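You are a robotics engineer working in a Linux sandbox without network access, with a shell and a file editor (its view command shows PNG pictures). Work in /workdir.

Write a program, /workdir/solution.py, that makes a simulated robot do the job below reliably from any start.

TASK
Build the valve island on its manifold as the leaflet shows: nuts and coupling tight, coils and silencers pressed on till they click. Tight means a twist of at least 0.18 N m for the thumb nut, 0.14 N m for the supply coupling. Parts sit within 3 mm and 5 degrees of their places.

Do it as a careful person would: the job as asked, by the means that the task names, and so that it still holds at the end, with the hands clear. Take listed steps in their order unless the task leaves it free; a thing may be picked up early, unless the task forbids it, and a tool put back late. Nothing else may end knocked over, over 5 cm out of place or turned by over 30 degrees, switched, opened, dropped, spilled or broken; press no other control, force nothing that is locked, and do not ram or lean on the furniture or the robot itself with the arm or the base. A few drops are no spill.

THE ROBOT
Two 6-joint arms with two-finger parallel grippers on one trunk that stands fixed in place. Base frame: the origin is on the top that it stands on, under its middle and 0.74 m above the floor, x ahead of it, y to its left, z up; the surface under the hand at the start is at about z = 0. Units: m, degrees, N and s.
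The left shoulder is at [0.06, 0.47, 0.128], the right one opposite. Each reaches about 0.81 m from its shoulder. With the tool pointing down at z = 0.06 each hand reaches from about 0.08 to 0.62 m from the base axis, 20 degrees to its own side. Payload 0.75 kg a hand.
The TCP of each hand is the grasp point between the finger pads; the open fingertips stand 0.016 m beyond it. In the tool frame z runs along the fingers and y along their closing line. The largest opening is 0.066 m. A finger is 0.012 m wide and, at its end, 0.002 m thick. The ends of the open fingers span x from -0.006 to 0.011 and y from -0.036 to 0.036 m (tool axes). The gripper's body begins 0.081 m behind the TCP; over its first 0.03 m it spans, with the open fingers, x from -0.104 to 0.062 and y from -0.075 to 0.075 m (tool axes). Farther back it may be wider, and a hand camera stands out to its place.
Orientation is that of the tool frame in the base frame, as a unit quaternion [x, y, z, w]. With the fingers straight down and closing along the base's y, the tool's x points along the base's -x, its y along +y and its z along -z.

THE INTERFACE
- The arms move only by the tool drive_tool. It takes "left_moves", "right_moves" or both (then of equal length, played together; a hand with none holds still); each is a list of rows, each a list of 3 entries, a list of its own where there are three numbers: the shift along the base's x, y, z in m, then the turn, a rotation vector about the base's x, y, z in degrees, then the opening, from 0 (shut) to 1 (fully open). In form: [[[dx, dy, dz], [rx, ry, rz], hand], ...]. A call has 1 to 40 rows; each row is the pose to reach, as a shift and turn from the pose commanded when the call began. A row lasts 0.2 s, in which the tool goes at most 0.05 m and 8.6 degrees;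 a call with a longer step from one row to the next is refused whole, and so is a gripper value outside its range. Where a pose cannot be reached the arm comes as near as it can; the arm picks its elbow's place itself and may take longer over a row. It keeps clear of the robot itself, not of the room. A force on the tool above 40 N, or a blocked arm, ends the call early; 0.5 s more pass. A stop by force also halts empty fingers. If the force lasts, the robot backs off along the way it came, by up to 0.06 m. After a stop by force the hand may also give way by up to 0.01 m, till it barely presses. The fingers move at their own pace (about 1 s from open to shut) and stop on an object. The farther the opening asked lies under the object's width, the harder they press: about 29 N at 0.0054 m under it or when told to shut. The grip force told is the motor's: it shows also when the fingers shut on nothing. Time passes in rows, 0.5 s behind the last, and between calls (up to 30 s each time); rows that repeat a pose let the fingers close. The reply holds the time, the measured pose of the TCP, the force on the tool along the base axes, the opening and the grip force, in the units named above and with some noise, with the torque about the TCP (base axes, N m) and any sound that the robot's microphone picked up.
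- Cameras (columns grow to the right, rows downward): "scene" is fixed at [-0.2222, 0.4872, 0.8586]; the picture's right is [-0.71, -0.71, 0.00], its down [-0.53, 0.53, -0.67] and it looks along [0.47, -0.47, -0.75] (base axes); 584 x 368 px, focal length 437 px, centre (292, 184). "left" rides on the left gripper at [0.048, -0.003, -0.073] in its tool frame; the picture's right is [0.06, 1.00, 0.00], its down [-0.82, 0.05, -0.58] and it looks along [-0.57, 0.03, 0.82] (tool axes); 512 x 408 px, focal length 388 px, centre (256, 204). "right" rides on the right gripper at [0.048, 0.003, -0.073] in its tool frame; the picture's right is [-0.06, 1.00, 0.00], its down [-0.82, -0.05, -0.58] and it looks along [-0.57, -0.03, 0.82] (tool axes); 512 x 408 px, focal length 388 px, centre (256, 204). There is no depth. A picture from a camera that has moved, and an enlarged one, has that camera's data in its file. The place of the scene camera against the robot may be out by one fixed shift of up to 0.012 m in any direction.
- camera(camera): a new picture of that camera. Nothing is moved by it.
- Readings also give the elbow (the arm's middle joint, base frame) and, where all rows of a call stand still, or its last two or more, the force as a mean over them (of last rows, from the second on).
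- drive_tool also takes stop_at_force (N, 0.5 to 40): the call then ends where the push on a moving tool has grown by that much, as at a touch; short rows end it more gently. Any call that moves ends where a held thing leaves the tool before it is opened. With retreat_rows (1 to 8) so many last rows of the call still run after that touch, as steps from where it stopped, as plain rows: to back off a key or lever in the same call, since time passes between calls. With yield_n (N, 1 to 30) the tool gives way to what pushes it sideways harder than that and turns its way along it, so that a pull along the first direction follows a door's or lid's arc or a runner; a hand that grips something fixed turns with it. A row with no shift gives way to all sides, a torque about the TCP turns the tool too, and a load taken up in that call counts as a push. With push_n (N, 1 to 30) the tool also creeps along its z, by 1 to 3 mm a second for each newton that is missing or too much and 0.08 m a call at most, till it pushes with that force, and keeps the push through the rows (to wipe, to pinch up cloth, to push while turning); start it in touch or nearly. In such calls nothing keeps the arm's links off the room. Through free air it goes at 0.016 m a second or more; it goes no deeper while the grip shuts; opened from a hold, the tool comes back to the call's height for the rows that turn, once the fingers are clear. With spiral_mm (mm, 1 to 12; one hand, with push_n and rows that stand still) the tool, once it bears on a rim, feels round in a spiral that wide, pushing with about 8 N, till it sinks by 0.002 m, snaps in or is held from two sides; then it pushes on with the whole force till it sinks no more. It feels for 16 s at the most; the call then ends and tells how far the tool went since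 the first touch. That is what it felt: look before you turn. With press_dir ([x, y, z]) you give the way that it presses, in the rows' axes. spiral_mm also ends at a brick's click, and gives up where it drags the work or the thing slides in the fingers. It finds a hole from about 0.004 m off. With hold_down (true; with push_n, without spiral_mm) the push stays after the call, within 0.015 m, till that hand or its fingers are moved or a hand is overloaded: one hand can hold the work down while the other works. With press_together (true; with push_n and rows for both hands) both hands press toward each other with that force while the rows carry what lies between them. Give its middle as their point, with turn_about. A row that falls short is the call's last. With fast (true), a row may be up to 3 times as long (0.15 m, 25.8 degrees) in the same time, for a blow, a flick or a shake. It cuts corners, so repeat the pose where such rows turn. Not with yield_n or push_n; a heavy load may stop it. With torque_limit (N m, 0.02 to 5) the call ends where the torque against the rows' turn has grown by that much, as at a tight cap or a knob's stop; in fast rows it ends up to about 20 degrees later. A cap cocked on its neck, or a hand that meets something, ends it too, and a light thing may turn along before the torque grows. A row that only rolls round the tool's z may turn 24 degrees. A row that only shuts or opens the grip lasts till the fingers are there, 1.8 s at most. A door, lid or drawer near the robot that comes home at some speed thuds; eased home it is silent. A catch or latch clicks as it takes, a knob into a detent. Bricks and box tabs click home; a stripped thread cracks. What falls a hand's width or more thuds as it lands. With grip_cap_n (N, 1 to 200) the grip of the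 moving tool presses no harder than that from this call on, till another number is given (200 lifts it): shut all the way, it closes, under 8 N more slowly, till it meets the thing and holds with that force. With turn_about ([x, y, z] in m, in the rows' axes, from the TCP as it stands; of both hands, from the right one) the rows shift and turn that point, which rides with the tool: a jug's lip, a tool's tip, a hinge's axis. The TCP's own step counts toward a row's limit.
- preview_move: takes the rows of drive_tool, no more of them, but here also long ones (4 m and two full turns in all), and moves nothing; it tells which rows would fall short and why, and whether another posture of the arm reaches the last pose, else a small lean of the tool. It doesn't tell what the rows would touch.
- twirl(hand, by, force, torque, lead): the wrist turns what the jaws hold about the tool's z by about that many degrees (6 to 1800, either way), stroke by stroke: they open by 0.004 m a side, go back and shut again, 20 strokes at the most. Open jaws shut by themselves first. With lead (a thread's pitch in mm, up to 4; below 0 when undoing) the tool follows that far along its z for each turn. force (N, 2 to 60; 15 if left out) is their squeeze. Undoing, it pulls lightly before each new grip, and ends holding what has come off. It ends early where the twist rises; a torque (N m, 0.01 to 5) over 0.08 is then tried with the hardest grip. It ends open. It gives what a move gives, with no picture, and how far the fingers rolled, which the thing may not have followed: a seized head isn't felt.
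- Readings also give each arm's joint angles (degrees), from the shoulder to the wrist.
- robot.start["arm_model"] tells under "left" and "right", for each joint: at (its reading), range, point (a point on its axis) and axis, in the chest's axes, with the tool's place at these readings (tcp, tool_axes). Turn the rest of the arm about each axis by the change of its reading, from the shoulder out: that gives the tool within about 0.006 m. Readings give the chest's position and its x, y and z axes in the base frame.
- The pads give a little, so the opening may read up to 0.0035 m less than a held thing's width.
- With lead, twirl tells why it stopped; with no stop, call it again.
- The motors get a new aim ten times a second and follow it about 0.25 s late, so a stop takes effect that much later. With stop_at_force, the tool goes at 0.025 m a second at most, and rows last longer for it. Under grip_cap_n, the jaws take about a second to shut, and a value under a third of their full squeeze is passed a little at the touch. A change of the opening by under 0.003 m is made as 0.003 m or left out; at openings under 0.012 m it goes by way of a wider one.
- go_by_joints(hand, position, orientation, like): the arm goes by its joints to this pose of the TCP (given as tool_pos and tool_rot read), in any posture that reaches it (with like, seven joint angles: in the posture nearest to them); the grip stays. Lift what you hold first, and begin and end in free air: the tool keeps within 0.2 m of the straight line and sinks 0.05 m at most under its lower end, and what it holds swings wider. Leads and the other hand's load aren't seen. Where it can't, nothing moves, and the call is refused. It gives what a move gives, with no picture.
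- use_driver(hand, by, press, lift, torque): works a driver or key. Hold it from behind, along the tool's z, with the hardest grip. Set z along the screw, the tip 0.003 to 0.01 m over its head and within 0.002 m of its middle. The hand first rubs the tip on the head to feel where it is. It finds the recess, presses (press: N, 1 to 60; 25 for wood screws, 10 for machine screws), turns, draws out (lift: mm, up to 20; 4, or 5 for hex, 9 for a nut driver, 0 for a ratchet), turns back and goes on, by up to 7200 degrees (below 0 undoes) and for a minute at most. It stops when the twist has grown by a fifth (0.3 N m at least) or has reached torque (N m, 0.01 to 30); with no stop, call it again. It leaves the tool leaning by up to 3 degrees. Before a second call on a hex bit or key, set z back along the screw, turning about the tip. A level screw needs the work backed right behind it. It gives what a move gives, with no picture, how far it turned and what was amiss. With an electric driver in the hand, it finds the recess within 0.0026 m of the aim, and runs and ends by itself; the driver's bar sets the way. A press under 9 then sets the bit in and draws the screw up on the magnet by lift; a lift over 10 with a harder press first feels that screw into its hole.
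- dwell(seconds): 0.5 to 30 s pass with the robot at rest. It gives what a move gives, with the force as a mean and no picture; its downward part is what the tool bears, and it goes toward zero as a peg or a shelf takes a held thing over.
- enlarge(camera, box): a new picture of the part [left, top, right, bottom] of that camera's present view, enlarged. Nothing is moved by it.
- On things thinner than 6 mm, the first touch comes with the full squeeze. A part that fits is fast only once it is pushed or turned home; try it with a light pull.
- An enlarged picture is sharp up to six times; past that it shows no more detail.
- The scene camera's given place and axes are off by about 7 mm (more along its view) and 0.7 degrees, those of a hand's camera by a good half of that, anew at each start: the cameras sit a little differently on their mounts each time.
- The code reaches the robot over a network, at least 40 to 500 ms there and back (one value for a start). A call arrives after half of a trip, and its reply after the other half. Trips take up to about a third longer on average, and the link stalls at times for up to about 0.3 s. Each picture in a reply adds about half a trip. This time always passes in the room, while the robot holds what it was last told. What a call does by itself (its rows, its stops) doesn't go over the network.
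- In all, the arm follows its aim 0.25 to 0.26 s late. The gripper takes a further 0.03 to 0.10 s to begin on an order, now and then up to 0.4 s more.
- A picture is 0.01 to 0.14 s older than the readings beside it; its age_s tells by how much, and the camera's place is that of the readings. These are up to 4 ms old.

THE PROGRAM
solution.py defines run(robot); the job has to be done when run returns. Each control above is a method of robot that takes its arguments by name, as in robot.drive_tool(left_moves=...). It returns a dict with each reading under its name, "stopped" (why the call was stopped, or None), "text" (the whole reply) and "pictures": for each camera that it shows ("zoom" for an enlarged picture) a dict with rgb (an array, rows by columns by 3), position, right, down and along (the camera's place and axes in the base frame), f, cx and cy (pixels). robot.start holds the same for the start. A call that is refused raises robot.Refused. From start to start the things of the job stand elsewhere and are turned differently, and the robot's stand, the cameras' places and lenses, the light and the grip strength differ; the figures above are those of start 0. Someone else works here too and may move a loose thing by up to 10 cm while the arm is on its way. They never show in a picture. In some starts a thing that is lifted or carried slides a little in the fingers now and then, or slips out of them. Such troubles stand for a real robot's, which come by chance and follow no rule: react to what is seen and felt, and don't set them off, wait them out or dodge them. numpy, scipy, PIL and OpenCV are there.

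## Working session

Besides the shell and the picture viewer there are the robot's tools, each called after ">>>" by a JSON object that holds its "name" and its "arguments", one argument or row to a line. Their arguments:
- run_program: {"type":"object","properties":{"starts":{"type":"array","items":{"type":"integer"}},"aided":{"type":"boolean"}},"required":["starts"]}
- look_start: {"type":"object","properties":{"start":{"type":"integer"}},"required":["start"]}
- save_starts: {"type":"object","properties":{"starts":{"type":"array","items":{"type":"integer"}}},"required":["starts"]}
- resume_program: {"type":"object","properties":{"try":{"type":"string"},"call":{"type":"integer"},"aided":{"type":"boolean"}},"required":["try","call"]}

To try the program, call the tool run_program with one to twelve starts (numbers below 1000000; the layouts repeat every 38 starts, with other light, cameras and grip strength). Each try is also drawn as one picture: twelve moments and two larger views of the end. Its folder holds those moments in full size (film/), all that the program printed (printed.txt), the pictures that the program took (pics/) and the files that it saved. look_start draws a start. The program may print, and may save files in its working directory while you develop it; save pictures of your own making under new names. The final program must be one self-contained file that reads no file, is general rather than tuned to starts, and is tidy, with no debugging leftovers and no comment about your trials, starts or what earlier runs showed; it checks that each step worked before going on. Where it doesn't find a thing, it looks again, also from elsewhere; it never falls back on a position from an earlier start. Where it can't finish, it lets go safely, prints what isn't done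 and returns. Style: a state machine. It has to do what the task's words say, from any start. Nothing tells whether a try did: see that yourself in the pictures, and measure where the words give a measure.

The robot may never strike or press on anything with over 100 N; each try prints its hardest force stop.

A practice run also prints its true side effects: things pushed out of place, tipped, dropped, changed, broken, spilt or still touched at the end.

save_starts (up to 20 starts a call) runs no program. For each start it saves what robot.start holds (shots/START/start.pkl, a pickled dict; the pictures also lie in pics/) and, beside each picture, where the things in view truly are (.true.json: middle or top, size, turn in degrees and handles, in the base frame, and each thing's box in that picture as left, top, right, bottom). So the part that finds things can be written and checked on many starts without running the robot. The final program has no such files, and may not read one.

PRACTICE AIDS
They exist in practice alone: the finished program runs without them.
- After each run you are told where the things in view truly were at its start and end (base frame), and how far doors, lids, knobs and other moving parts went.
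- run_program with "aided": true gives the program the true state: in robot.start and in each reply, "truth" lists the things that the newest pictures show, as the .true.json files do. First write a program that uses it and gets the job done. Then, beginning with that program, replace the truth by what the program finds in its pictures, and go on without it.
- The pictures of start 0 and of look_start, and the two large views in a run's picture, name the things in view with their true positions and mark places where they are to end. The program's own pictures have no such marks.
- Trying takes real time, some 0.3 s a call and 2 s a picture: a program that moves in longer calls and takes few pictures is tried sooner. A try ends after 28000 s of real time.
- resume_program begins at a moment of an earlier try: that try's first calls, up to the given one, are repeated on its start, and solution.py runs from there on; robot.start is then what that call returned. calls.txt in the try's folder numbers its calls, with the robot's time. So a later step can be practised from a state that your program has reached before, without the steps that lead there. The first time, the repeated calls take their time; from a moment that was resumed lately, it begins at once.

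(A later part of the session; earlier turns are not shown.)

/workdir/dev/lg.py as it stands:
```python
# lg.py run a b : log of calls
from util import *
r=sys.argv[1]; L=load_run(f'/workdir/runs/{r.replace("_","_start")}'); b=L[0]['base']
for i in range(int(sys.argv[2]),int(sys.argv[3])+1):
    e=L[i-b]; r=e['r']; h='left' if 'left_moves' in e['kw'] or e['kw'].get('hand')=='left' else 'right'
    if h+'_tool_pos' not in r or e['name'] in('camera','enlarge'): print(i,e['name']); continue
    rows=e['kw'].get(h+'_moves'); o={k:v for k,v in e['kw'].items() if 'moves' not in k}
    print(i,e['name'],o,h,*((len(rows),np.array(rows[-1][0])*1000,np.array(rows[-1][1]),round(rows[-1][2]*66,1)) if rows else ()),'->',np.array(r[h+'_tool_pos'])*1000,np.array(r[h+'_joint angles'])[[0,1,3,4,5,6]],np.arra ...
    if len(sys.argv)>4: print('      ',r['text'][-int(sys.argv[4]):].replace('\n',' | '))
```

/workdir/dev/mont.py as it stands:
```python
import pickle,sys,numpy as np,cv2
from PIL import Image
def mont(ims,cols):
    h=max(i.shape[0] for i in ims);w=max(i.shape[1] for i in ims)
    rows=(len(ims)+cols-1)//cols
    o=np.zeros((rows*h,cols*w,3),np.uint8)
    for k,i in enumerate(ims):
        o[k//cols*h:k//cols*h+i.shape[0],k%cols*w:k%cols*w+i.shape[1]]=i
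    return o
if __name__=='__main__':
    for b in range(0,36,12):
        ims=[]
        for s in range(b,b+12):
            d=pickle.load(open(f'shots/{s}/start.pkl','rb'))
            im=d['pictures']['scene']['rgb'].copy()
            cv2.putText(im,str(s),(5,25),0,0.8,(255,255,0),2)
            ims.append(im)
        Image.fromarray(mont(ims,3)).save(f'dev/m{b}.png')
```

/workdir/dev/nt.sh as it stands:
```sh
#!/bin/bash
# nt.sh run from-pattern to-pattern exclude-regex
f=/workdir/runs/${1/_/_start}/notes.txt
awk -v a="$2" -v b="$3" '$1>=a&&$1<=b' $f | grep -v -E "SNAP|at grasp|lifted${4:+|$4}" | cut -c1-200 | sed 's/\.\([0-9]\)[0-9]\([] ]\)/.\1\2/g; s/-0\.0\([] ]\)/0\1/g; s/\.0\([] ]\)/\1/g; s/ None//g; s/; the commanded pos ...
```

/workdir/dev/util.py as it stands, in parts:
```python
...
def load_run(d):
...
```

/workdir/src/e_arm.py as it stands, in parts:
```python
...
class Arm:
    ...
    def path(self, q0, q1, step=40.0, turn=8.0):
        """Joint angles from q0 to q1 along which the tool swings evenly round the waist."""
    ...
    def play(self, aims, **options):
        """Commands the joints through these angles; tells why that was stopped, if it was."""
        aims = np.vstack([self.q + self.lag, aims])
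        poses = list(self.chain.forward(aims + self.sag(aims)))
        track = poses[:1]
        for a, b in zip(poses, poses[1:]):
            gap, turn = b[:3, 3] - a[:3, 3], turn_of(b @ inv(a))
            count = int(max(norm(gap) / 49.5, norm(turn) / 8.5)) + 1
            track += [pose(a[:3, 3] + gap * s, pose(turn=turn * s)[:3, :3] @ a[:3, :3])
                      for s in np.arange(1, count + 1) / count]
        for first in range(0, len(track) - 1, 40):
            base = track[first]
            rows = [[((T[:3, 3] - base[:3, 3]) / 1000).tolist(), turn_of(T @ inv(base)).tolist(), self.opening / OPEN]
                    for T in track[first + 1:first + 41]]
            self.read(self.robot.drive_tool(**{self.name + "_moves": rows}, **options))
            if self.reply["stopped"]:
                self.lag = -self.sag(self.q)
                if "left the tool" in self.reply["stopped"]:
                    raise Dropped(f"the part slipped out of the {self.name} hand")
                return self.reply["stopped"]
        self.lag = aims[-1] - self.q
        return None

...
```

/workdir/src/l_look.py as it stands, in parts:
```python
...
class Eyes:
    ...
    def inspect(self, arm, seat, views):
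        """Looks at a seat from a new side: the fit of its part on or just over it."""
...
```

```bash
cd /workdir; dev/nt.sh 027_0 0 9999 "STATE|held|island|error" | head -90
```

```text
157 inspect silver valve on station 1 0.6 0.6 [0 -2 8 0.5 0 -0.1] (0.2 0.2 0.5 0.68)
157    TRUE [293 -13 82] -90 0
159 inspect silver valve on station 1 0.6 0.6 [0.9 -1.9 6.9 -0.2 0 -0.6] (0.3 0.3 0.6 0.65)
159    TRUE [293 -13 82] -90 0
162 inspect silver valve on station 1 0.7 0.7 [-0.4 0 5.9 0.9 0.3 -0.4] (0.6 0.7 0.7 0.72)
162    TRUE [293 -13 82] -90 0
162 MOVE silver valve on station 1 right 60 0.7 False [303.1 -10.9] [303.6 -11.2 44]
168 gripped 53.7 54 29 [1.3 1.6 -2.4 0 0.3 -0.1]
175 aligned (0 0) [0.2 0.6 12.5 -0.4 -0.2 0] 1
176 dipped [-0.4 0.5 6.3 -0.6 -0.3 0]
176    TRUE [296 -14 81] -90 1
177 sunk -3 [-1.5 0.1 0.1 0.2 0.4 0]
178 pushed 8 [-1.5 0.1 -0.6 0.2 0.6 -0.1] (3.9 6.9 17.60)
180 released [-1.3 0.2 -1.9 0.3 0.8 0]
184 inspect silver valve on station 1 0.6 0.7 [-1 -0.9 -1 0.2 -0.2 -0.2] (0.7 0.7 0.3 0.40)
184    TRUE [295 -13 74] -90 0
184 MOVE clamp bar left 1 5.6 True [309 397] [130 130 0]
187 hover clamp bar 183.7 0.88
188    close 0.8 -0.7 [3.7 -1.8 0 0 0 0.1]
190 gripped 15.1 16 29.1 [-1.1 -1.4 0.8 0 0 -0.3]
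197 released [-0.8 -0.2 -1.1 -0.1 0.5 0.2]
199 MOVE clamp bar right 2 2.6 False [130.2 129.3] [285.6 -68.2 66]
202 hover clamp bar 196 0.86
203    close 0.8 0 [0.4 -2.9 0 0 0 -0.1]
206 gripped 15.1 16 29.1 [-1.1 -0.9 0.1 0.1 -0.3 -0.1]
213 aligned (0 0) [0 0.2 23.7 0 -0.1 0] 1
214 dipped [-0.8 0.6 12.6 0.7 0.9 0]
214    TRUE [277 -70 84] 90 1
215 sunk 8 [-0.5 0 7.3 0 0.1 -0.1]
217 sunk -3 [0.4 -0.5 0 -0.1 -0.2 -0.1]
218 pushed 8 [0.3 -0.5 0 -0.3 0 0] (2.3 4.3 11.60)
220 released [0.9 0.1 0 -0.1 -0.1 0]
224 inspect clamp bar 0.5 0.7 [-0.9 -0.1 -1.2 0.9 0.2 -0.3] (0.7 0.7 0.2 0.2 0.4 0.52)
224 MOVE thumb nut 1 left 2 0 False [466 157] [285.6 29.7 76]
228 hover thumb nut 93.1 0.88
229    close 0.7 -0.6 [-0.8 0 0 0 0 -9.2]
231 gripped 24.5 26 28.9 [0.5 0.4 -1.4 0 -0.3 0]
232 sector (-164 164)
238 aligned (0 0) [0.1 0 14.9 -0.7 -0.6 -0.6] 1
239 dipped [0.1 -0.3 8.4 -1.1 -1.1 -0.6]
239    TRUE [277 28 91] 169 0
240 pushed [0.4 -0.6 8.4 -1.1 -1 -0.7]
240    TRUE [277 28 91] 169 0
241 stroke 323.1 [0.3 0.3 6.8 -1.6 -0.5] 7.3 0.05x 24.3
241    TRUE [277 28 90] -151 0
242 pulled -0.1 [0.3 0.2 6.6 -1.6 -0.5 36] (2.4 -3.2 -18.40)
242    TRUE [277 28 90] -151 0
248 stroke 299.8 [1.6 -0.3 5.3 -1.8 -0.7] 6.2 0.04x 24.5
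248    TRUE [277 28 89] -90 0
254 stroke 299.9 [1.9 -0.6 7.8 -1.8 -0.7] 5.2 0.05x 24.5
254    TRUE [277 28 88] -29 0
259 stroke 299.3 [1.1 -0.1 3.8 -1.7 -0.6] 4.1 0.06x 24.3
259    TRUE [277 28 87] 31 0
265 stroke 299.4 [0.4 0.2 4.4 -1.1 -0.5] 3.1 0.05x 24.1
265    TRUE [277 28 86] 91 0
270 stroke 299.5 [1.9 -0.3 0.9 -1.8 -0.6] 2.1 0.08x 24.5
270    TRUE [277 28 85] 150 0
276 stroke 299.4 [1.8 -0.3 0.3 -1.5 -0.6] 1 0.05x 24.5
276    TRUE [277 28 84] -150 0
282 stroke 293.9 [2.5 -0.3 2.4 -1.1 -0.4] 0 -0.19x 24.5 stopped in row 37 (left hand): the torque grew by the amount asked
282    TRUE [277 28 83] -84 0
284 tighten (0.20x) 24.5
284    TRUE [277 28 83] -86 0
289 stroke 2 [0.1 0.9 0.9 -0.2 -2.5] 0 -0.25x 24.5 stopped in row 2 (left hand): the torque grew by the amount asked
289    TRUE [277 28 83] -89 0
292 tighten (0.27x 0.30x) 24.3
292    TRUE [277 28 83] -92 0
295 released [-0.2 1.7 0.6 -0.4 -1.3 -27.6]
299 inspect thumb nut 1 0.5 0.8 [0.3 0.1 -1.5 2.2 1.1 4.4] (0.8 0.8 0.1 0.1 0.22)
299    TRUE [277 28 83] -91 0
299 MOVE thumb nut 2 left 2 3.6 True [431 54] [120 -40 0]
302 hover thumb nut 72.6 0.76
303    close 0.6 -1 [-0.8 -1 0 0 0 -0.8]
307 gripped 24.8 26 28.5 [1 0.2 -0.7 0 0.2 0.1]
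314 released [0.4 0 -1.1 -0.3 -0.1 -0.5]
316 MOVE thumb nut 2 right 2 0 False [119.1 -40.4] [285.7 -166.2 76]
319 hover thumb nut 87.9 0.88
320    close 0.7 -1.5 [-0.6 4.7 0 0 0 5.1]
322 gripped 24.8 26 29 [1 1.8 0.7 0 0.2 0.3]
323 sector (-164 164)
332 aligned (0 0) [0 0.7 14.7 -3.1 -1 -1.3] 3
333 dipped [0.4 0.1 9.4 -3.7 -1.6 -1.2]
333    TRUE [275 -170 94] -91 2
334 pushed [0.5 0.1 9.4 -3.7 -1.6 -1.2]
334    TRUE [274 -170 94] -91 2
335 stroke 323.9 [-0.8 -1.6 9.5 -4.3 -0.1] 8.3 0.01x 24.8
335    TRUE [272 -169 94] -54 2
336 pulled 4.1 [-1.9 0.5 13.7 -3.6 0.2 34.7] (-0.6 1.3 -2.90)
336    TRUE [274 -168 98] -55 1
336 MISSED
```

```bash
cd /workdir; dev/nt.sh 027_0 322 520 "STATE" | cut -c1-130 | head -120
```

```text
322 gripped 24.8 26 29 [1 1.8 0.7 0 0.2 0.3]
323 sector (-164 164)
326 held 0.7 0.7 78.6 [0.5 -1.2 -2.9 -0.3 0.1 0] 
326 island 0.4 76.1 [-0.2 2 0.1 0.7 -0.9 0.6]
326 error [0.8 0 31 0.7 -0.8 0.6]
328 held 0.7 0.8 82.3 [0.5 -1 -2.9 0.2 0.2 0] 
328 island 0.4 69.6 [-0.6 0.8 -0.2 -2.9 -0.4 -1.3]
329 held 0.6 0.6 128.2 [0.1 0 -1.1 0 0 0] 
329 error [-0.2 1 14.2 -2.8 -0.8 -1.2]
332 aligned (0 0) [0 0.7 14.7 -3.1 -1 -1.3] 3
333 dipped [0.4 0.1 9.4 -3.7 -1.6 -1.2]
333    TRUE [275 -170 94] -91 2
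334 pushed [0.5 0.1 9.4 -3.7 -1.6 -1.2]
334    TRUE [274 -170 94] -91 2
335 stroke 323.9 [-0.8 -1.6 9.5 -4.3 -0.1] 8.3 0.01x 24.8
335    TRUE [272 -169 94] -54 2
336 pulled 4.1 [-1.9 0.5 13.7 -3.6 0.2 34.7] (-0.6 1.3 -2.90)
336    TRUE [274 -168 98] -55 1
336 MISSED
336    TRUE [274 -168 98] -55 1
338 held 0.8 0.8 86.2 [0.4 -0.9 -2.3 0.2 0.1 0] 
338 island 0.6 129.4 [-0.4 -2.1 0.5 1.4 -0.1 1]
338 error [-1.3 -2.3 18.3 -1.9 -0.1 35.6]
341 held 0.8 0.8 89.2 [0.6 -1.2 -2.8 0.2 0 -0.1] 
341 island 0.5 74.1 [0.6 1.8 -0.3 1.1 0 0.7]
342 held 0.6 0.6 130.5 [0.2 -0.3 -1.3 0.3 0 -0.3] 
342 error [1.1 1.1 15.1 1 -0.1 0.5]
344 aligned (0 0) [-0.5 0.5 15.6 0.5 0.1 0.4] 2
345 dipped [-0.6 0.6 7.2 -0.1 -0.6 0.3]
345    TRUE [280 -166 92] -102 12
346 pushed [-0.6 0.7 7.2 -0.1 -0.6 0.3]
346    TRUE [280 -166 92] -102 12
347 stroke 324 [-1.5 2.3 3.9 0 -0.6] 6 0.10x 24.3
347    TRUE [277 -168 91] -61 0
348 pulled 0.2 [-1.6 2.1 4.1 -0.2 -0.5 36.4] (1.8 1.1 -21.80)
348    TRUE [277 -168 91] -62 0
355 stroke 140.2 [-3.9 4.2 4.2 1 -0.6] 5.6 -0.17x 24.5 stopped in row 19 (right hand): the torque grew by the amount asked
355    TRUE [277 -168 90] 157 0
365 tighten (0.08x 0.09x 0.19x 0.13x 0.13x 0.09x 0.10x 0.12x 0.23x) 24.5
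365    TRUE [277 -168 90] 114 0
380 tighten (0.17x 0.13x 0.09x 0.08x 0.12x 0.12x 0.15x 0.17x 0.16x) 24.5
380    TRUE [277 -168 90] 73 0
395 tighten (0.25x 0.13x 0.12x 0.13x 0.13x 0.13x 0.14x 0.17x 0.14x) 24.5
395    TRUE [277 -168 90] 29 0
405 tighten (0.27x 0.19x 0.12x 0.11x 0.17x 0.14x 0.16x 0.15x 0.16x) 24.3
405    TRUE [277 -168 89] -15 0
419 tighten (0.25x 0.15x 0.16x 0.16x 0.15x 0.18x 0.19x 0.17x 0.17x) 24.3
419    TRUE [277 -168 89] -59 0
433 tighten (0.25x 0.27x 0.14x 0.17x 0.16x 0.20x 0.22x 0.17x 0.18x) 24.5
433    TRUE [277 -168 89] -104 0
440 tighten (0.36x 0.28x) 24.5
440    TRUE [277 -168 89] -113 0
443 released [-1.1 0.5 4.5 -0.1 -0.8 -14.5]
447 inspect thumb nut 2 0.5 0.8 [0.5 -0.3 4.6 -1.4 0.5 1.2] (0.3 0.8 0.8 0.8 0.26)
447    TRUE [277 -168 89] -113 0
449 inspect thumb nut 2 0.5 0.7 [0 0.2 4.4 -1.4 -2.4 -11.2] (0.2 0.7 0.7 0.7 0.20)
449    TRUE [277 -168 89] -113 0
451 inspect thumb nut 2 0.6 0.7 [-0.4 0.2 4.4 -0.1 -1.4 -12.7] (0.2 0.7 0.7 0.7 0.15)
451    TRUE [277 -168 89] -113 0
451 MOVE thumb nut 2 right 10 0 False [285.6 -166.8] [285.7 -166.2 76]
453 island 0.7 149.6 [-1.3 0.3 -0.7 -0.2 -0.5 0.2]
455 gripped 24.8 26 29 [-0.1 0.5 0 -0.1 -0.1 0.1]
455 sector (-164 164)
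456 pulled -0.1 [-0.6 -0.1 2.7 0.9 0.6 117.8] (-2.9 -5 -17.40)
456    TRUE [277 -168 89] -113 0
458 stroke 9.8 [-0.8 0.4 2.3 1 0.7] 2.8 -0.25x 24.5 stopped in row 3 (right hand): the torque grew by the amount asked
458    TRUE [277 -168 89] -114 0
468 tighten (0.18x 0.22x 0.22x 0.22x 0.23x 0.19x 0.14x 0.22x 0.29x) 24.5
468    TRUE [277 -168 89] -153 0
480 tighten (0.25x 0.26x 0.19x 0.11x 0.27x 0.29x) 23
480    TRUE [277 -168 89] -161 0
483 released [-3.1 -4.4 7.8 -1.3 1.6 -22.8]
487 inspect thumb nut 2 0.5 0.8 [0.6 0 4.4 -1.7 0.8 -8.8] (0.2 0.8 0.8 0.8 0.25)
487    TRUE [277 -168 89] -162 0
489 inspect thumb nut 2 0.5 0.7 [0.1 0 4.4 -1.2 -1.9 -12.2] (0.2 0.7 0.7 0.7 0.22)
489    TRUE [277 -168 89] -162 0
491 inspect thumb nut 2 0.6 0.7 [-0.2 0.2 4.5 -0.4 -0.8 12.3] (0.1 0.7 0.7 0.7 0.12)
491    TRUE [277 -168 89] -162 0
491 MOVE thumb nut 2 right 10 0 False [286 -167] [285.7 -166.2 76]
493 island 0.7 155 [-1.5 0.1 -0.2 0 -0.6 0.4]
496 gripped 24.8 26 29.1 [0.7 0.2 0 -0.1 0 -0.3]
496 sector (-164 164)
497 pulled -0.1 [-1 0.9 2.7 1.4 0 106.7] (-2 -1.6 -19.80)
497    TRUE [277 -168 89] -162 0
499 stroke 2.8 [-1 1.1 2.9 1.3 0] 2.9 -0.11x 24.8 stopped in row 3 (right hand): the torque grew by the amount asked
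499    TRUE [277 -168 89] -165 0
509 tighten (0.11x 0.18x 0.19x 0.25x 0.23x 0.23x 0.28x 0.22x 0.12x) 24.7
509    TRUE [277 -168 89] 162 0
```

```bash
cd /workdir/dev; python3 hv.py 2 1.5 027_0:326,328,341,447; python3 - <<'E'
from util import *
L=load_run('/workdir/runs/027_start0'); last=None
for i,e in enumerate(L):
    for t in e['r'].get('truth',[]):
        if t['name']=='clamp bar' and t['centre'][2]>.05:
            k=(t['centre'],t['yaw'],t['tilt'],t['foot_top_z'])
            if k!=last: print(i+154,k); last=k
E
```

```text
208 ([0.277, -0.066, 0.112], 90.0, 2, [0.104, 0.12])
210 ([0.277, -0.069, 0.094], 91.0, 1, [0.087, 0.101])
211 ([0.276, -0.069, 0.094], 91.0, 1, [0.087, 0.101])
213 ([0.277, -0.069, 0.094], 90.0, 1, [0.088, 0.101])
214 ([0.277, -0.07, 0.084], 90.0, 1, [0.078, 0.09])
215 ([0.277, -0.069, 0.079], 90.0, 1, [0.073, 0.084])
217 ([0.278, -0.069, 0.071], 90.0, 0, [0.066, 0.076])
219 ([0.277, -0.069, 0.071], 90.0, 0, [0.066, 0.076])
282 ([0.277, -0.07, 0.074], 90.0, 3, [0.064, 0.084])
346 ([0.277, -0.07, 0.074], 90.0, 2, [0.064, 0.084])
347 ([0.276, -0.069, 0.074], 90.0, 2, [0.064, 0.083])
354 ([0.276, -0.07, 0.074], 90.0, 2, [0.064, 0.083])
355 ([0.277, -0.069, 0.074], 90.0, 2, [0.064, 0.083])
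357 ([0.276, -0.069, 0.074], 90.0, 2, [0.064, 0.083])
365 ([0.276, -0.069, 0.073], 90.0, 2, [0.064, 0.083])
376 ([0.276, -0.069, 0.073], 90.0, 2, [0.064, 0.082])
430 ([0.276, -0.069, 0.073], 90.0, 2, [0.065, 0.082])
458 ([0.277, -0.069, 0.073], 90.0, 2, [0.065, 0.082])
460 ([0.276, -0.069, 0.073], 90.0, 2, [0.065, 0.082])
499 ([0.277, -0.069, 0.073], 90.0, 2, [0.065, 0.082])
501 ([0.276, -0.069, 0.073], 90.0, 2, [0.065, 0.082])
520 ([0.276, -0.069, 0.073], 90.0, 2, [0.065, 0.081])
521 ([0.276, -0.069, 0.073], 90.0, 2, [0.065, 0.082])
522 ([0.276, -0.069, 0.073], 90.0, 2, [0.065, 0.081])
548 ([0.277, -0.069, 0.073], 90.0, 2, [0.065, 0.081])
550 ([0.276, -0.069, 0.073], 90.0, 2, [0.065, 0.081])
593 ([0.277, -0.069, 0.073], 90.0, 2, [0.065, 0.081])
617 ([0.276, -0.069, 0.073], 90.0, 2, [0.065, 0.081])
655 ([0.277, -0.069, 0.073], 90.0, 2, [0.065, 0.081])
657 ([0.276, -0.069, 0.073], 90.0, 2, [0.065, 0.081])
702 ([0.277, -0.069, 0.073], 90.0, 2, [0.065, 0.081])
704 ([0.276, -0.069, 0.073], 90.0, 2, [0.065, 0.081])
```

View /workdir/dev/a.png

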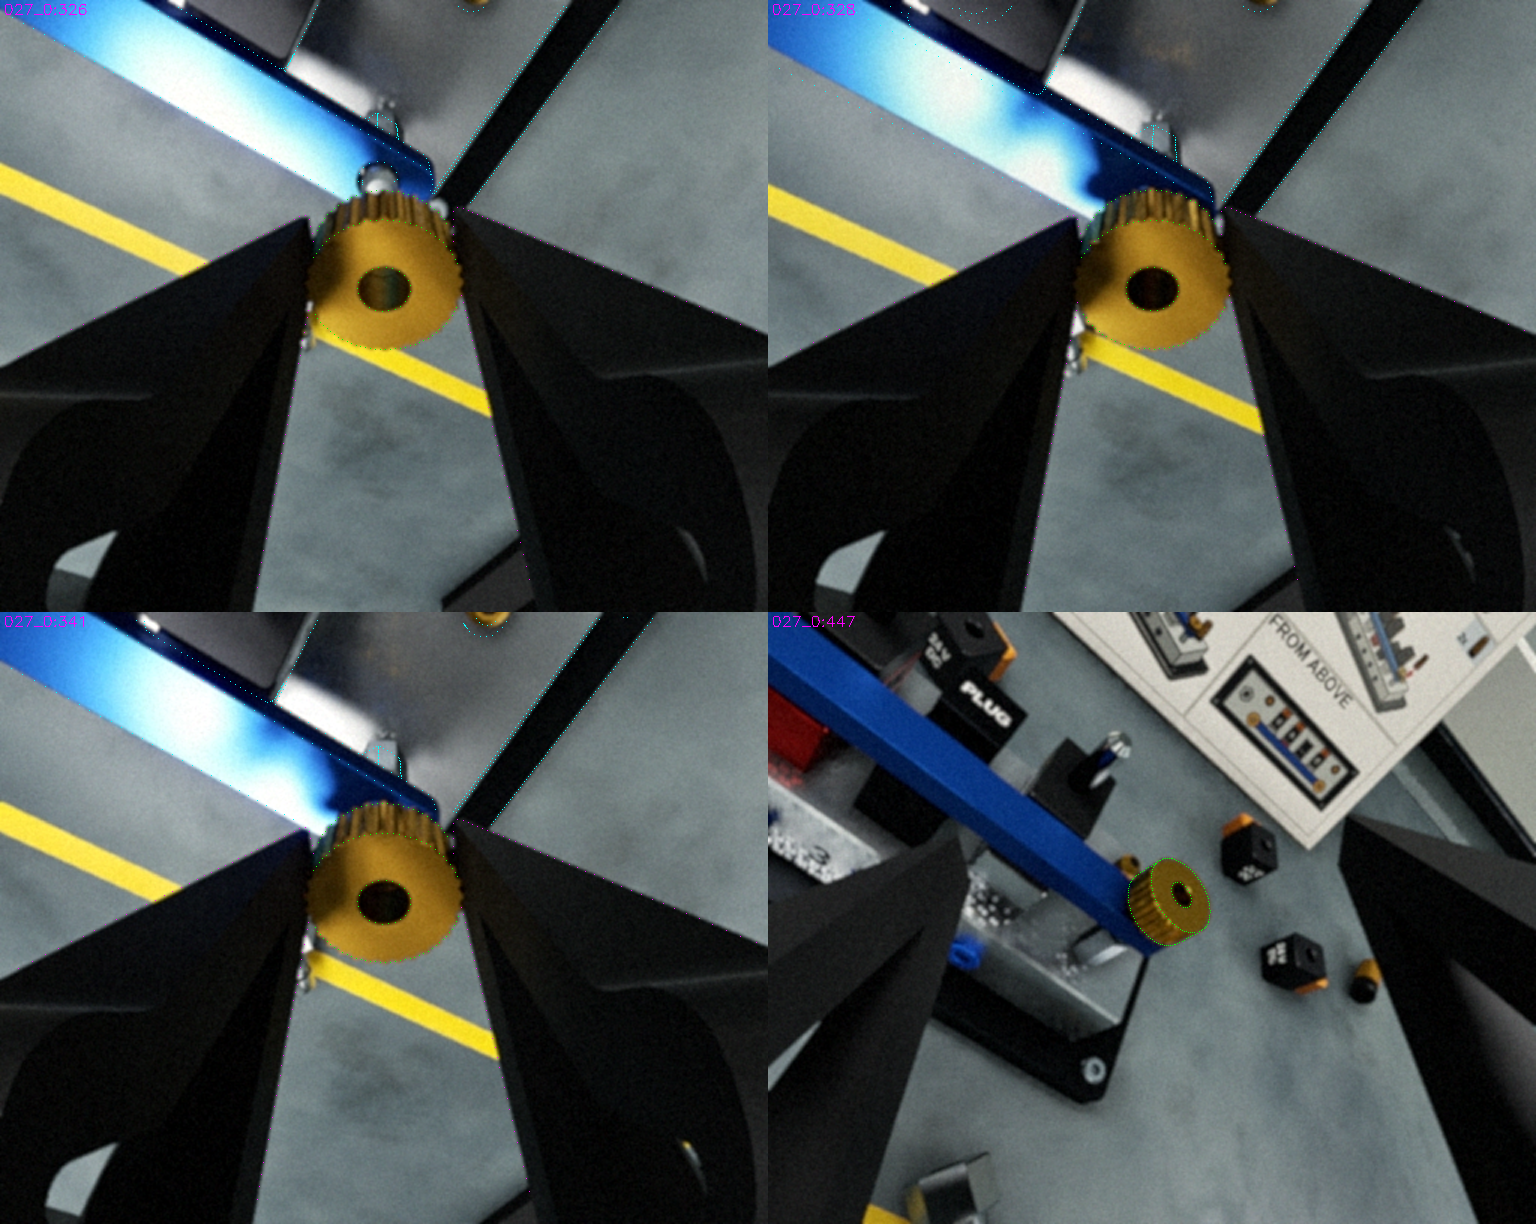

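```bash
cd /workdir
ls dev/*.png pics 2>/dev/null | head -30; python3 - <<'E'
import sys; sys.path.insert(0,'/workdir/dev')
from util import *
for d in sorted(glob.glob('/workdir/runs/00[2-6]*')):
    try: L=load_run(d)
    except Exception as e: print(d,'x'); continue
    z=[i for i,e in enumerate(L) if e['name']=='enlarge']
    print(d[-11:],len(L),z[:12])
L=load_run('/workdir/runs/027_start0')
for c in (241,276,282,292): print([ (t['centre'],t['foot_top_z']) for t in L[c-154]['r']['truth'] if t['name']=='thumb nut'])
E
```

```text
dev/a.png
dev/b.png
dev/m0.png
dev/m12.png
dev/m24.png

pics:
/workdir/runs/002_start1 x
/workdir/runs/004_start17 x
/workdir/runs/005_start0 x
/workdir/runs/005_start1 x
/workdir/runs/005_start10 x
/workdir/runs/005_start11 x
/workdir/runs/005_start2 x
/workdir/runs/005_start3 x
/workdir/runs/005_start38 x
/workdir/runs/005_start39 x
/workdir/runs/005_start4 x
/workdir/runs/005_start5 x
/workdir/runs/005_start7 x
/workdir/runs/005_start9 x
/006_start0 63 [4, 7, 10, 13, 16, 19, 22, 25, 28, 31, 35, 38]
[([0.277, 0.028, 0.09], [0.082, 0.097]), ([0.423, 0.052, 0.008], [0.0, 0.015])]
[([0.277, 0.028, 0.084], [0.076, 0.091]), ([0.423, 0.052, 0.008], [0.0, 0.015])]
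[([0.277, 0.028, 0.083], [0.075, 0.09]), ([0.423, 0.052, 0.008], [0.0, 0.015])]
[([0.277, 0.028, 0.083], [0.075, 0.09]), ([0.423, 0.052, 0.008], [0.0, 0.015])]
```

```bash
cd /workdir; for d in runs/002_start1 runs/004_start17; do echo $d; ls $d/pics | tr '\n' ' '; done; echo; ls runs/002_start1
```

```text
runs/002_start1
000_left.json 000_left.png 000_right.json 000_right.png 000_scene.json 000_scene.png runs/004_start17
000_left.json 000_left.png 000_right.json 000_right.png 000_scene.json 000_scene.png 001_zoom.json 001_zoom.png 002_zoom.json 002_zoom.png 003_zoom.json 003_zoom.png 004_zoom.json 004_zoom.png 005_zoom.json 005_zoom.png 006_zoom.json 006_zoom.png 007_zoom.json 007_zoom.png 008_zoom.json 008_zoom.png 009_zoom.json 009_zoom.png 010_zoom.json 010_zoom.png 011_zoom.json 011_zoom.png 
pics
```

```bash
cd /workdir; python3 - <<'E'
import cv2,numpy as np
ims=[cv2.imread(f'runs/004_start17/pics/{i:03d}_zoom.png') for i in range(1,12)]
ims=[cv2.resize(i,(292,184)) for i in ims]+[np.zeros((184,292,3),np.uint8)]
cv2.imwrite('dev/a.png',np.vstack([np.hstack(ims[k:k+4]) for k in (0,4,8)]))
E
```

```text
(no output)
```

View /workdir/dev/a.png

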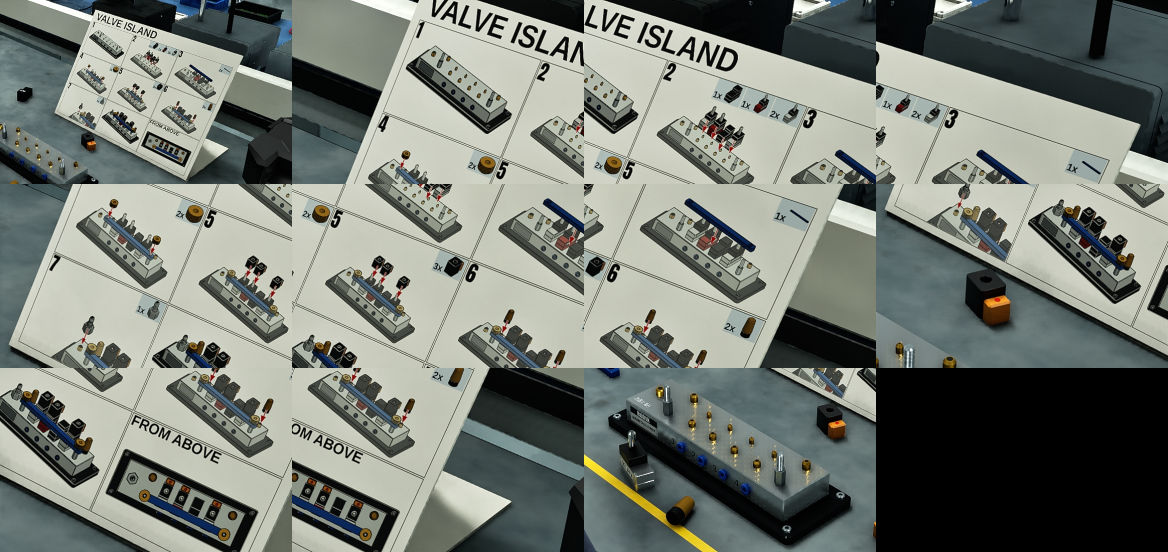

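```bash
cd /workdir/dev; python3 lg.py 027_0 242 266 | sed 's/drive_tool//; s/ left//' | cut -c1-175; grep -c crack ../runs/027_start0/notes.txt; python3 - <<'E'
from util import *
import collections
L=load_run('/workdir/runs/027_start0'); print(collections.Counter(str(e['r'].get('heard')) for e in L))
E
```

```text
242  {} 3 [ 2.8  -5.73 36.2 ] [-4.47 -2.17  0.53] 0.0 -> [282.   29.5 102.5] [  64.9   31.9   67.7   -4.    83.9 -163.5] [  2.4  -3.2 -18.4] 0.0243 
243  {} 3 [ -2.78   5.58 -34.81] [ 4.08  1.97 -0.09] 0.0 -> [281.9  29.6 102.7] [  64.9   31.7   68.    -4.1   83.5 -163.5] [  5.1 -10.1   8.3] 0.0243 
244  {} 3 [ 0.93 -1.93  8.87] [-1.08 -0.52  0.01] 0.0 -> [281.9  29.6 102.6] [  64.9   31.7   68.    -4.1   83.5 -163.5] [ 3.1 -5.   1.2] 0.0243 
245  {} 1 [0. 0. 0.] [0. 0. 0.] 32.0 -> [281.8  29.7 102.6] [  64.9   31.7   68.    -4.1   83.5 -163.5] [ 1.7 -1.9  0.8] 0.0323 
246  {} 37 [0. 0. 0.] [  2.68   3.85 -59.82] 32.0 -> [281.7  31.3 101.8] [ 64.7  31.7  68.2  -3.8  83.7 135.9] [ 1.7 -5.6  1.8] 0.0323 
247  {} 1 [0. 0. 0.] [0. 0. 0.] 0.0 -> [282.4  31.4 101.7] [ 64.7  31.7  68.2  -3.9  83.6 136.3] [ 1.8 -3.8  0.4] 0.0245 
248  {'torque_limit': 0.12} 37 [0. 0. 0.] [-2.66 -3.83 59.51] 0.0 -> [281.1  30.5 101.2] [  64.9   31.9   68.    -4.    83.8 -163.5] [-0.2 -3.4  1.3] 0.0245 
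249  {} 3 [ 0.   -0.03 -1.03] [-0.02 -0.02  0.26] 0.0 -> [281.1  30.5 101.2] [  64.9   31.8   68.    -4.    83.8 -163.6] [ 0.  -3.3  1.2] 0.0245 
250  {} 1 [0. 0. 0.] [0. 0. 0.] 32.0 -> [281.2  30.5 101.1] [  64.9   31.8   68.    -4.    83.7 -163.6] [ 2.5 -4.3  1.3] 0.0325 
251  {} 37 [0. 0. 0.] [  2.68   3.84 -59.82] 32.0 -> [281.6  31.  100.5] [ 64.8  31.8  68.2  -3.8  83.6 136.2] [ 2.1 -4.7  1.7] 0.0325 
252  {} 4 [ 0.14 -0.23  6.49] [-0.47 -0.15 -0.24] 32.0 -> [280.8  31.3 103.7] [ 64.8  31.5  68.2  -3.7  83.9 136.3] [ 1.1 -2.7 -0.4] 0.0325 
253  {} 1 [0. 0. 0.] [0. 0. 0.] 0.0 -> [282.6  31.4 103.9] [ 64.7  31.4  68.2  -3.9  83.7 136.3] [ 0.9 -1.   0.2] 0.0245 
254  {'torque_limit': 0.12} 37 [0. 0. 0.] [-2.65 -3.34 59.54] 0.0 -> [281.   30.9 103.7] [  64.9   31.7   67.8   -4.    84.2 -163.6] [ 1.9 -4.4 -0.2] 0.0245 
255  {} 3 [ 0.71 -0.26 -9.11] [ 0.45 -0.03  0.28] 0.0 -> [281.   30.9 103.7] [  64.9   31.6   68.    -4.    83.9 -163.8] [ 0.  -2.  10.4] 0.0245 
256  {} 1 [0. 0. 0.] [0. 0. 0.] 32.0 -> [281.6  29.6 101.7] [  64.9   31.6   68.4   -4.    83.1 -163.8] [ 1.9 -3.2  2.1] 0.0325 
257  {} 37 [0. 0. 0.] [  2.68   3.84 -59.82] 32.0 -> [283.1  30.7 100.4] [ 64.7  31.6  68.5  -4.   82.9 136. ] [-0.1 -1.5  1. ] 0.0325 
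258  {} 1 [0. 0. 0.] [0. 0. 0.] 0.0 -> [282.3  30.6 100.3] [ 64.8  31.7  68.5  -3.9  83.1 136.1] [-0.4  0.1  0. ] 0.0245 
259  {'torque_limit': 0.12} 37 [0. 0. 0.] [-2.67 -3.83 59.72] 0.0 -> [281.4  30.2  99.7] [  64.9   32.    68.1   -4.    83.5 -163.3] [ 1.5 -4.   3.3] 0.0243 
260  {} 3 [-0.01 -0.02 -1.06] [-0.02 -0.02  0.39] 0.0 -> [281.4  30.2  99.7] [  64.9   32.    68.1   -4.    83.5 -163.4] [ 0.9 -3.9  5.4] 0.0243 
261  {} 1 [0. 0. 0.] [0. 0. 0.] 32.0 -> [281.8  29.8  98.5] [  64.9   32.    68.3   -4.    83.1 -163.4] [ 1.8 -5.1  1.8] 0.0323 
262  {} 37 [0. 0. 0.] [  2.67   3.84 -59.82] 32.0 -> [282.8  30.9  96.3] [ 64.7  32.   68.7  -3.9  82.7 136.1] [-1.1  1.4  0.3] 0.0323 
263  {} 4 [ 1.47 -0.54  6.49] [-0.81 -0.39 -0.52] 32.0 -> [283.   30.2 100.6] [ 64.7  31.6  68.5  -3.9  82.8 136.1] [ 0.6 -1.8  0. ] 0.0323 
264  {} 1 [0. 0. 0.] [0. 0. 0.] 0.0 -> [282.1  29.9 100.6] [ 64.8  31.6  68.5  -3.8  82.9 136. ] [ 0.3 -3.2 -0.2] 0.0243 
265  {'torque_limit': 0.12} 37 [0. 0. 0.] [-3.12 -2.9  59.82] 0.0 -> [281.9  29.8 100.2] [  64.8   31.6   68.5   -3.8   82.9 -163.5] [ 0.8 -4.8  1.8] 0.0241 
266  {} 3 [-1.58  1.   -8.21] [0.88 0.41 0.34] 0.0 -> [281.9  29.8 100.3] [  64.8   31.6   68.6   -3.8   82.8 -163.8] [ 2.2 -5.1  6.5] 0.0241 
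0
Counter({'None': 619})
```

```bash
cd /workdir && ls && wc -l src/* && cat build.sh && cat dev/shim.py
```

```text
build.sh
dev
pics
runs
shots
solution.py
src
start0
    83 src/a_geom.py
   160 src/b_shape.py
   177 src/c_fit.py
    75 src/d_chain.py
   198 src/e_arm.py
   141 src/f_things.py
    63 src/f_zkinds.py
    85 src/g_calib.py
    98 src/h_map.py
   115 src/i_parts.py
   142 src/j_plan.py
    96 src/k_scene.py
   207 src/l_look.py
    78 src/m_moves.py
   128 src/n_hand.py
   177 src/o_fit.py
   198 src/p_job.py
  2221 total
#!/bin/bash
# usage: build.sh [experiment file] [snapshot.pkl] -> development build
cd /workdir
{ cat $(ls src/*.py) $1
  if [ -n "$2" ]; then python3 -c "
import base64,zlib;print('import base64,zlib,pickle\nSNAP=pickle.loads(zlib.decompress(base64.b64decode(%r)))'%base64.b64encode(zlib.compress(open('$2','rb').read())))"; else echo "SNAP=None"; fi
  cat dev/shim.py; } > solution.py
python3 -c "import ast;ast.parse(open('solution.py').read())"


import pickle, time, traceback
class LogRobot:
    def __init__(s,robot):
        s._r=robot; s.Refused=robot.Refused; s.start=robot.start; s._log=[]; s._last={}; s._rec('start',{},robot.start,0); s._notes=open('notes.txt','w')
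    def _rec(s,name,kw,r,dt):
        e={k:v for k,v in r.items() if k!='pictures'}
        e['pictures']={c:{k:v for k,v in p.items() if k!='rgb'} for c,p in r.get('pictures',{}).items()}
        s._last.update({h:np.array(r[h+'_tool_pos']) for h in('left','right') if h+'_tool_pos' in r})
        s._log.append(dict(name=name,kw=kw,r=e,dt=dt,extra=[]))
    def __getattr__(s,name):
        f=getattr(s._r,name)
        def call(**kw):
            t=time.time(); r=f(**kw); s._rec(name,kw,r,time.time()-t); return r
        return call
    def _save(s):
        pickle.dump(s._log,open('log.pkl','wb')); s._notes.flush()
LOG=[None]
def _fmt(x):
    if isinstance(x,(float,np.floating)): return '%.2f'%x
    if isinstance(x,(list,tuple)): return '('+' '.join(_fmt(y) for y in x)+')'
    if isinstance(x,np.ndarray): return '['+' '.join(_fmt(y) for y in x)+']'
    return str(x)
def note(*a):
    print(len(LOG[0]._log)-1+BASE[0],*[_fmt(x) for x in a],file=LOG[0]._notes)
def keep(tag,**d): LOG[0]._log[-1]['extra'].append((tag,d))
BASE=[0]
_KINDS={k.name:k for k in SMALL_KINDS+[BAR]}
def snapshot(eyes,tag=''):
    sc=eyes.scene; cal=sc.calibration
    d=dict(call=len(LOG[0]._log)-1+BASE[0],busy=eyes.busy and eyes.busy.name,manifold=cal.manifold,leaflet=sc.leaflet,
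      arms={a.name:{k:v for k,v in vars(a).items() if k not in('robot','chain','reply')} for a in sc.arms},
      chains={a.name:vars(a.chain) for a in sc.arms},
      fs={a.name:v for a,v in cal.finger_sightings.items()},sight=[(s[0].name,)+s[1:] for s in cal.sightings],
      seats=[{k:v for k,v in vars(s).items() if k!='kind'} for s in sc.seats],
      loose=[dict(vars(p),kind=p.kind.name) for p in sc.loose])
    pickle.dump(d,open('snap_%d.pkl'%d['call'],'wb')); note('SNAP',tag); LOG[0]._save()
def restore(robot,d):
    arms=[]
    for n,v in d['arms'].items():
        a=Arm.__new__(Arm); vars(a).update(v); a.robot=robot; a.chain=Chain.__new__(Chain); vars(a.chain).update(d['chains'][n]); a.chain.range[4,0]=10; arms.append(a)
    A={a.name:a for a in arms}; sc=Scene(arms); cal=sc.calibration
    cal.manifold=d['manifold']; sc.leaflet=d['leaflet']; cal.finger_sightings={A[n]:v for n,v in d['fs'].items()}; cal.sightings=[(A[s[0]],)+s[1:] for s in d['sight']]
    for s,v in zip(sc.seats,d['seats']): vars(s).update({k:x for k,x in v.items() if k not in('local','entry','name')})
    for s in sc.seats: s.attempts=0
    for v in d['loose']:
        p=Part(v['evidence'],_KINDS[v['kind']],v['T']); vars(p).update({k:x for k,x in v.items() if k!='kind'}); sc.loose.append(p)
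    BASE[0]=d['call']
    if LOG[0]: LOG[0]._log[0]['base']=d['call']
    return sc,A.get(d['busy'])
NAMES={'silver air valve':'silver valve','red air valve':'red valve','solenoid coil':'coil','exhaust silencer':'silencer'}
def truth_note(kind,high=0.045):
    for t in LOG[0]._log[-1]['r'].get('truth',[]):
        if NAMES.get(t['name'],t['name'])==kind.name and t['centre'][2]>high and min(norm(np.array(t['centre'][:2])-LOG[0]._last[h][:2]) for h in LOG[0]._last)<0.09+(high==0): note('   TRUE',np.array(t['centre'])*1000,t['yaw'],t['tilt'])
def resumed(robot):
    job=Job.__new__(Job); job.robot=robot; job.scene,busy=restore(robot,SNAP); job.eyes=Eyes(job.scene); job.eyes.busy=busy
    job.seat=job.move=job.hand=job.last_place=None; job.fallen=set(); job.surveys=1; job.troubles=0
    for a in job.scene.arms: a.clicked=False
    return job
if SNAP and 'EXPERIMENT' not in globals():
    def run(robot):
        job=resumed(robot); job.run(job.choose)
_run=run
def run(robot):
    LOG[0]=r=LogRobot(robot)
    try: _run(r)
    except Exception:
        print(traceback.format_exc()[-1200:])
    finally: r._save()
```

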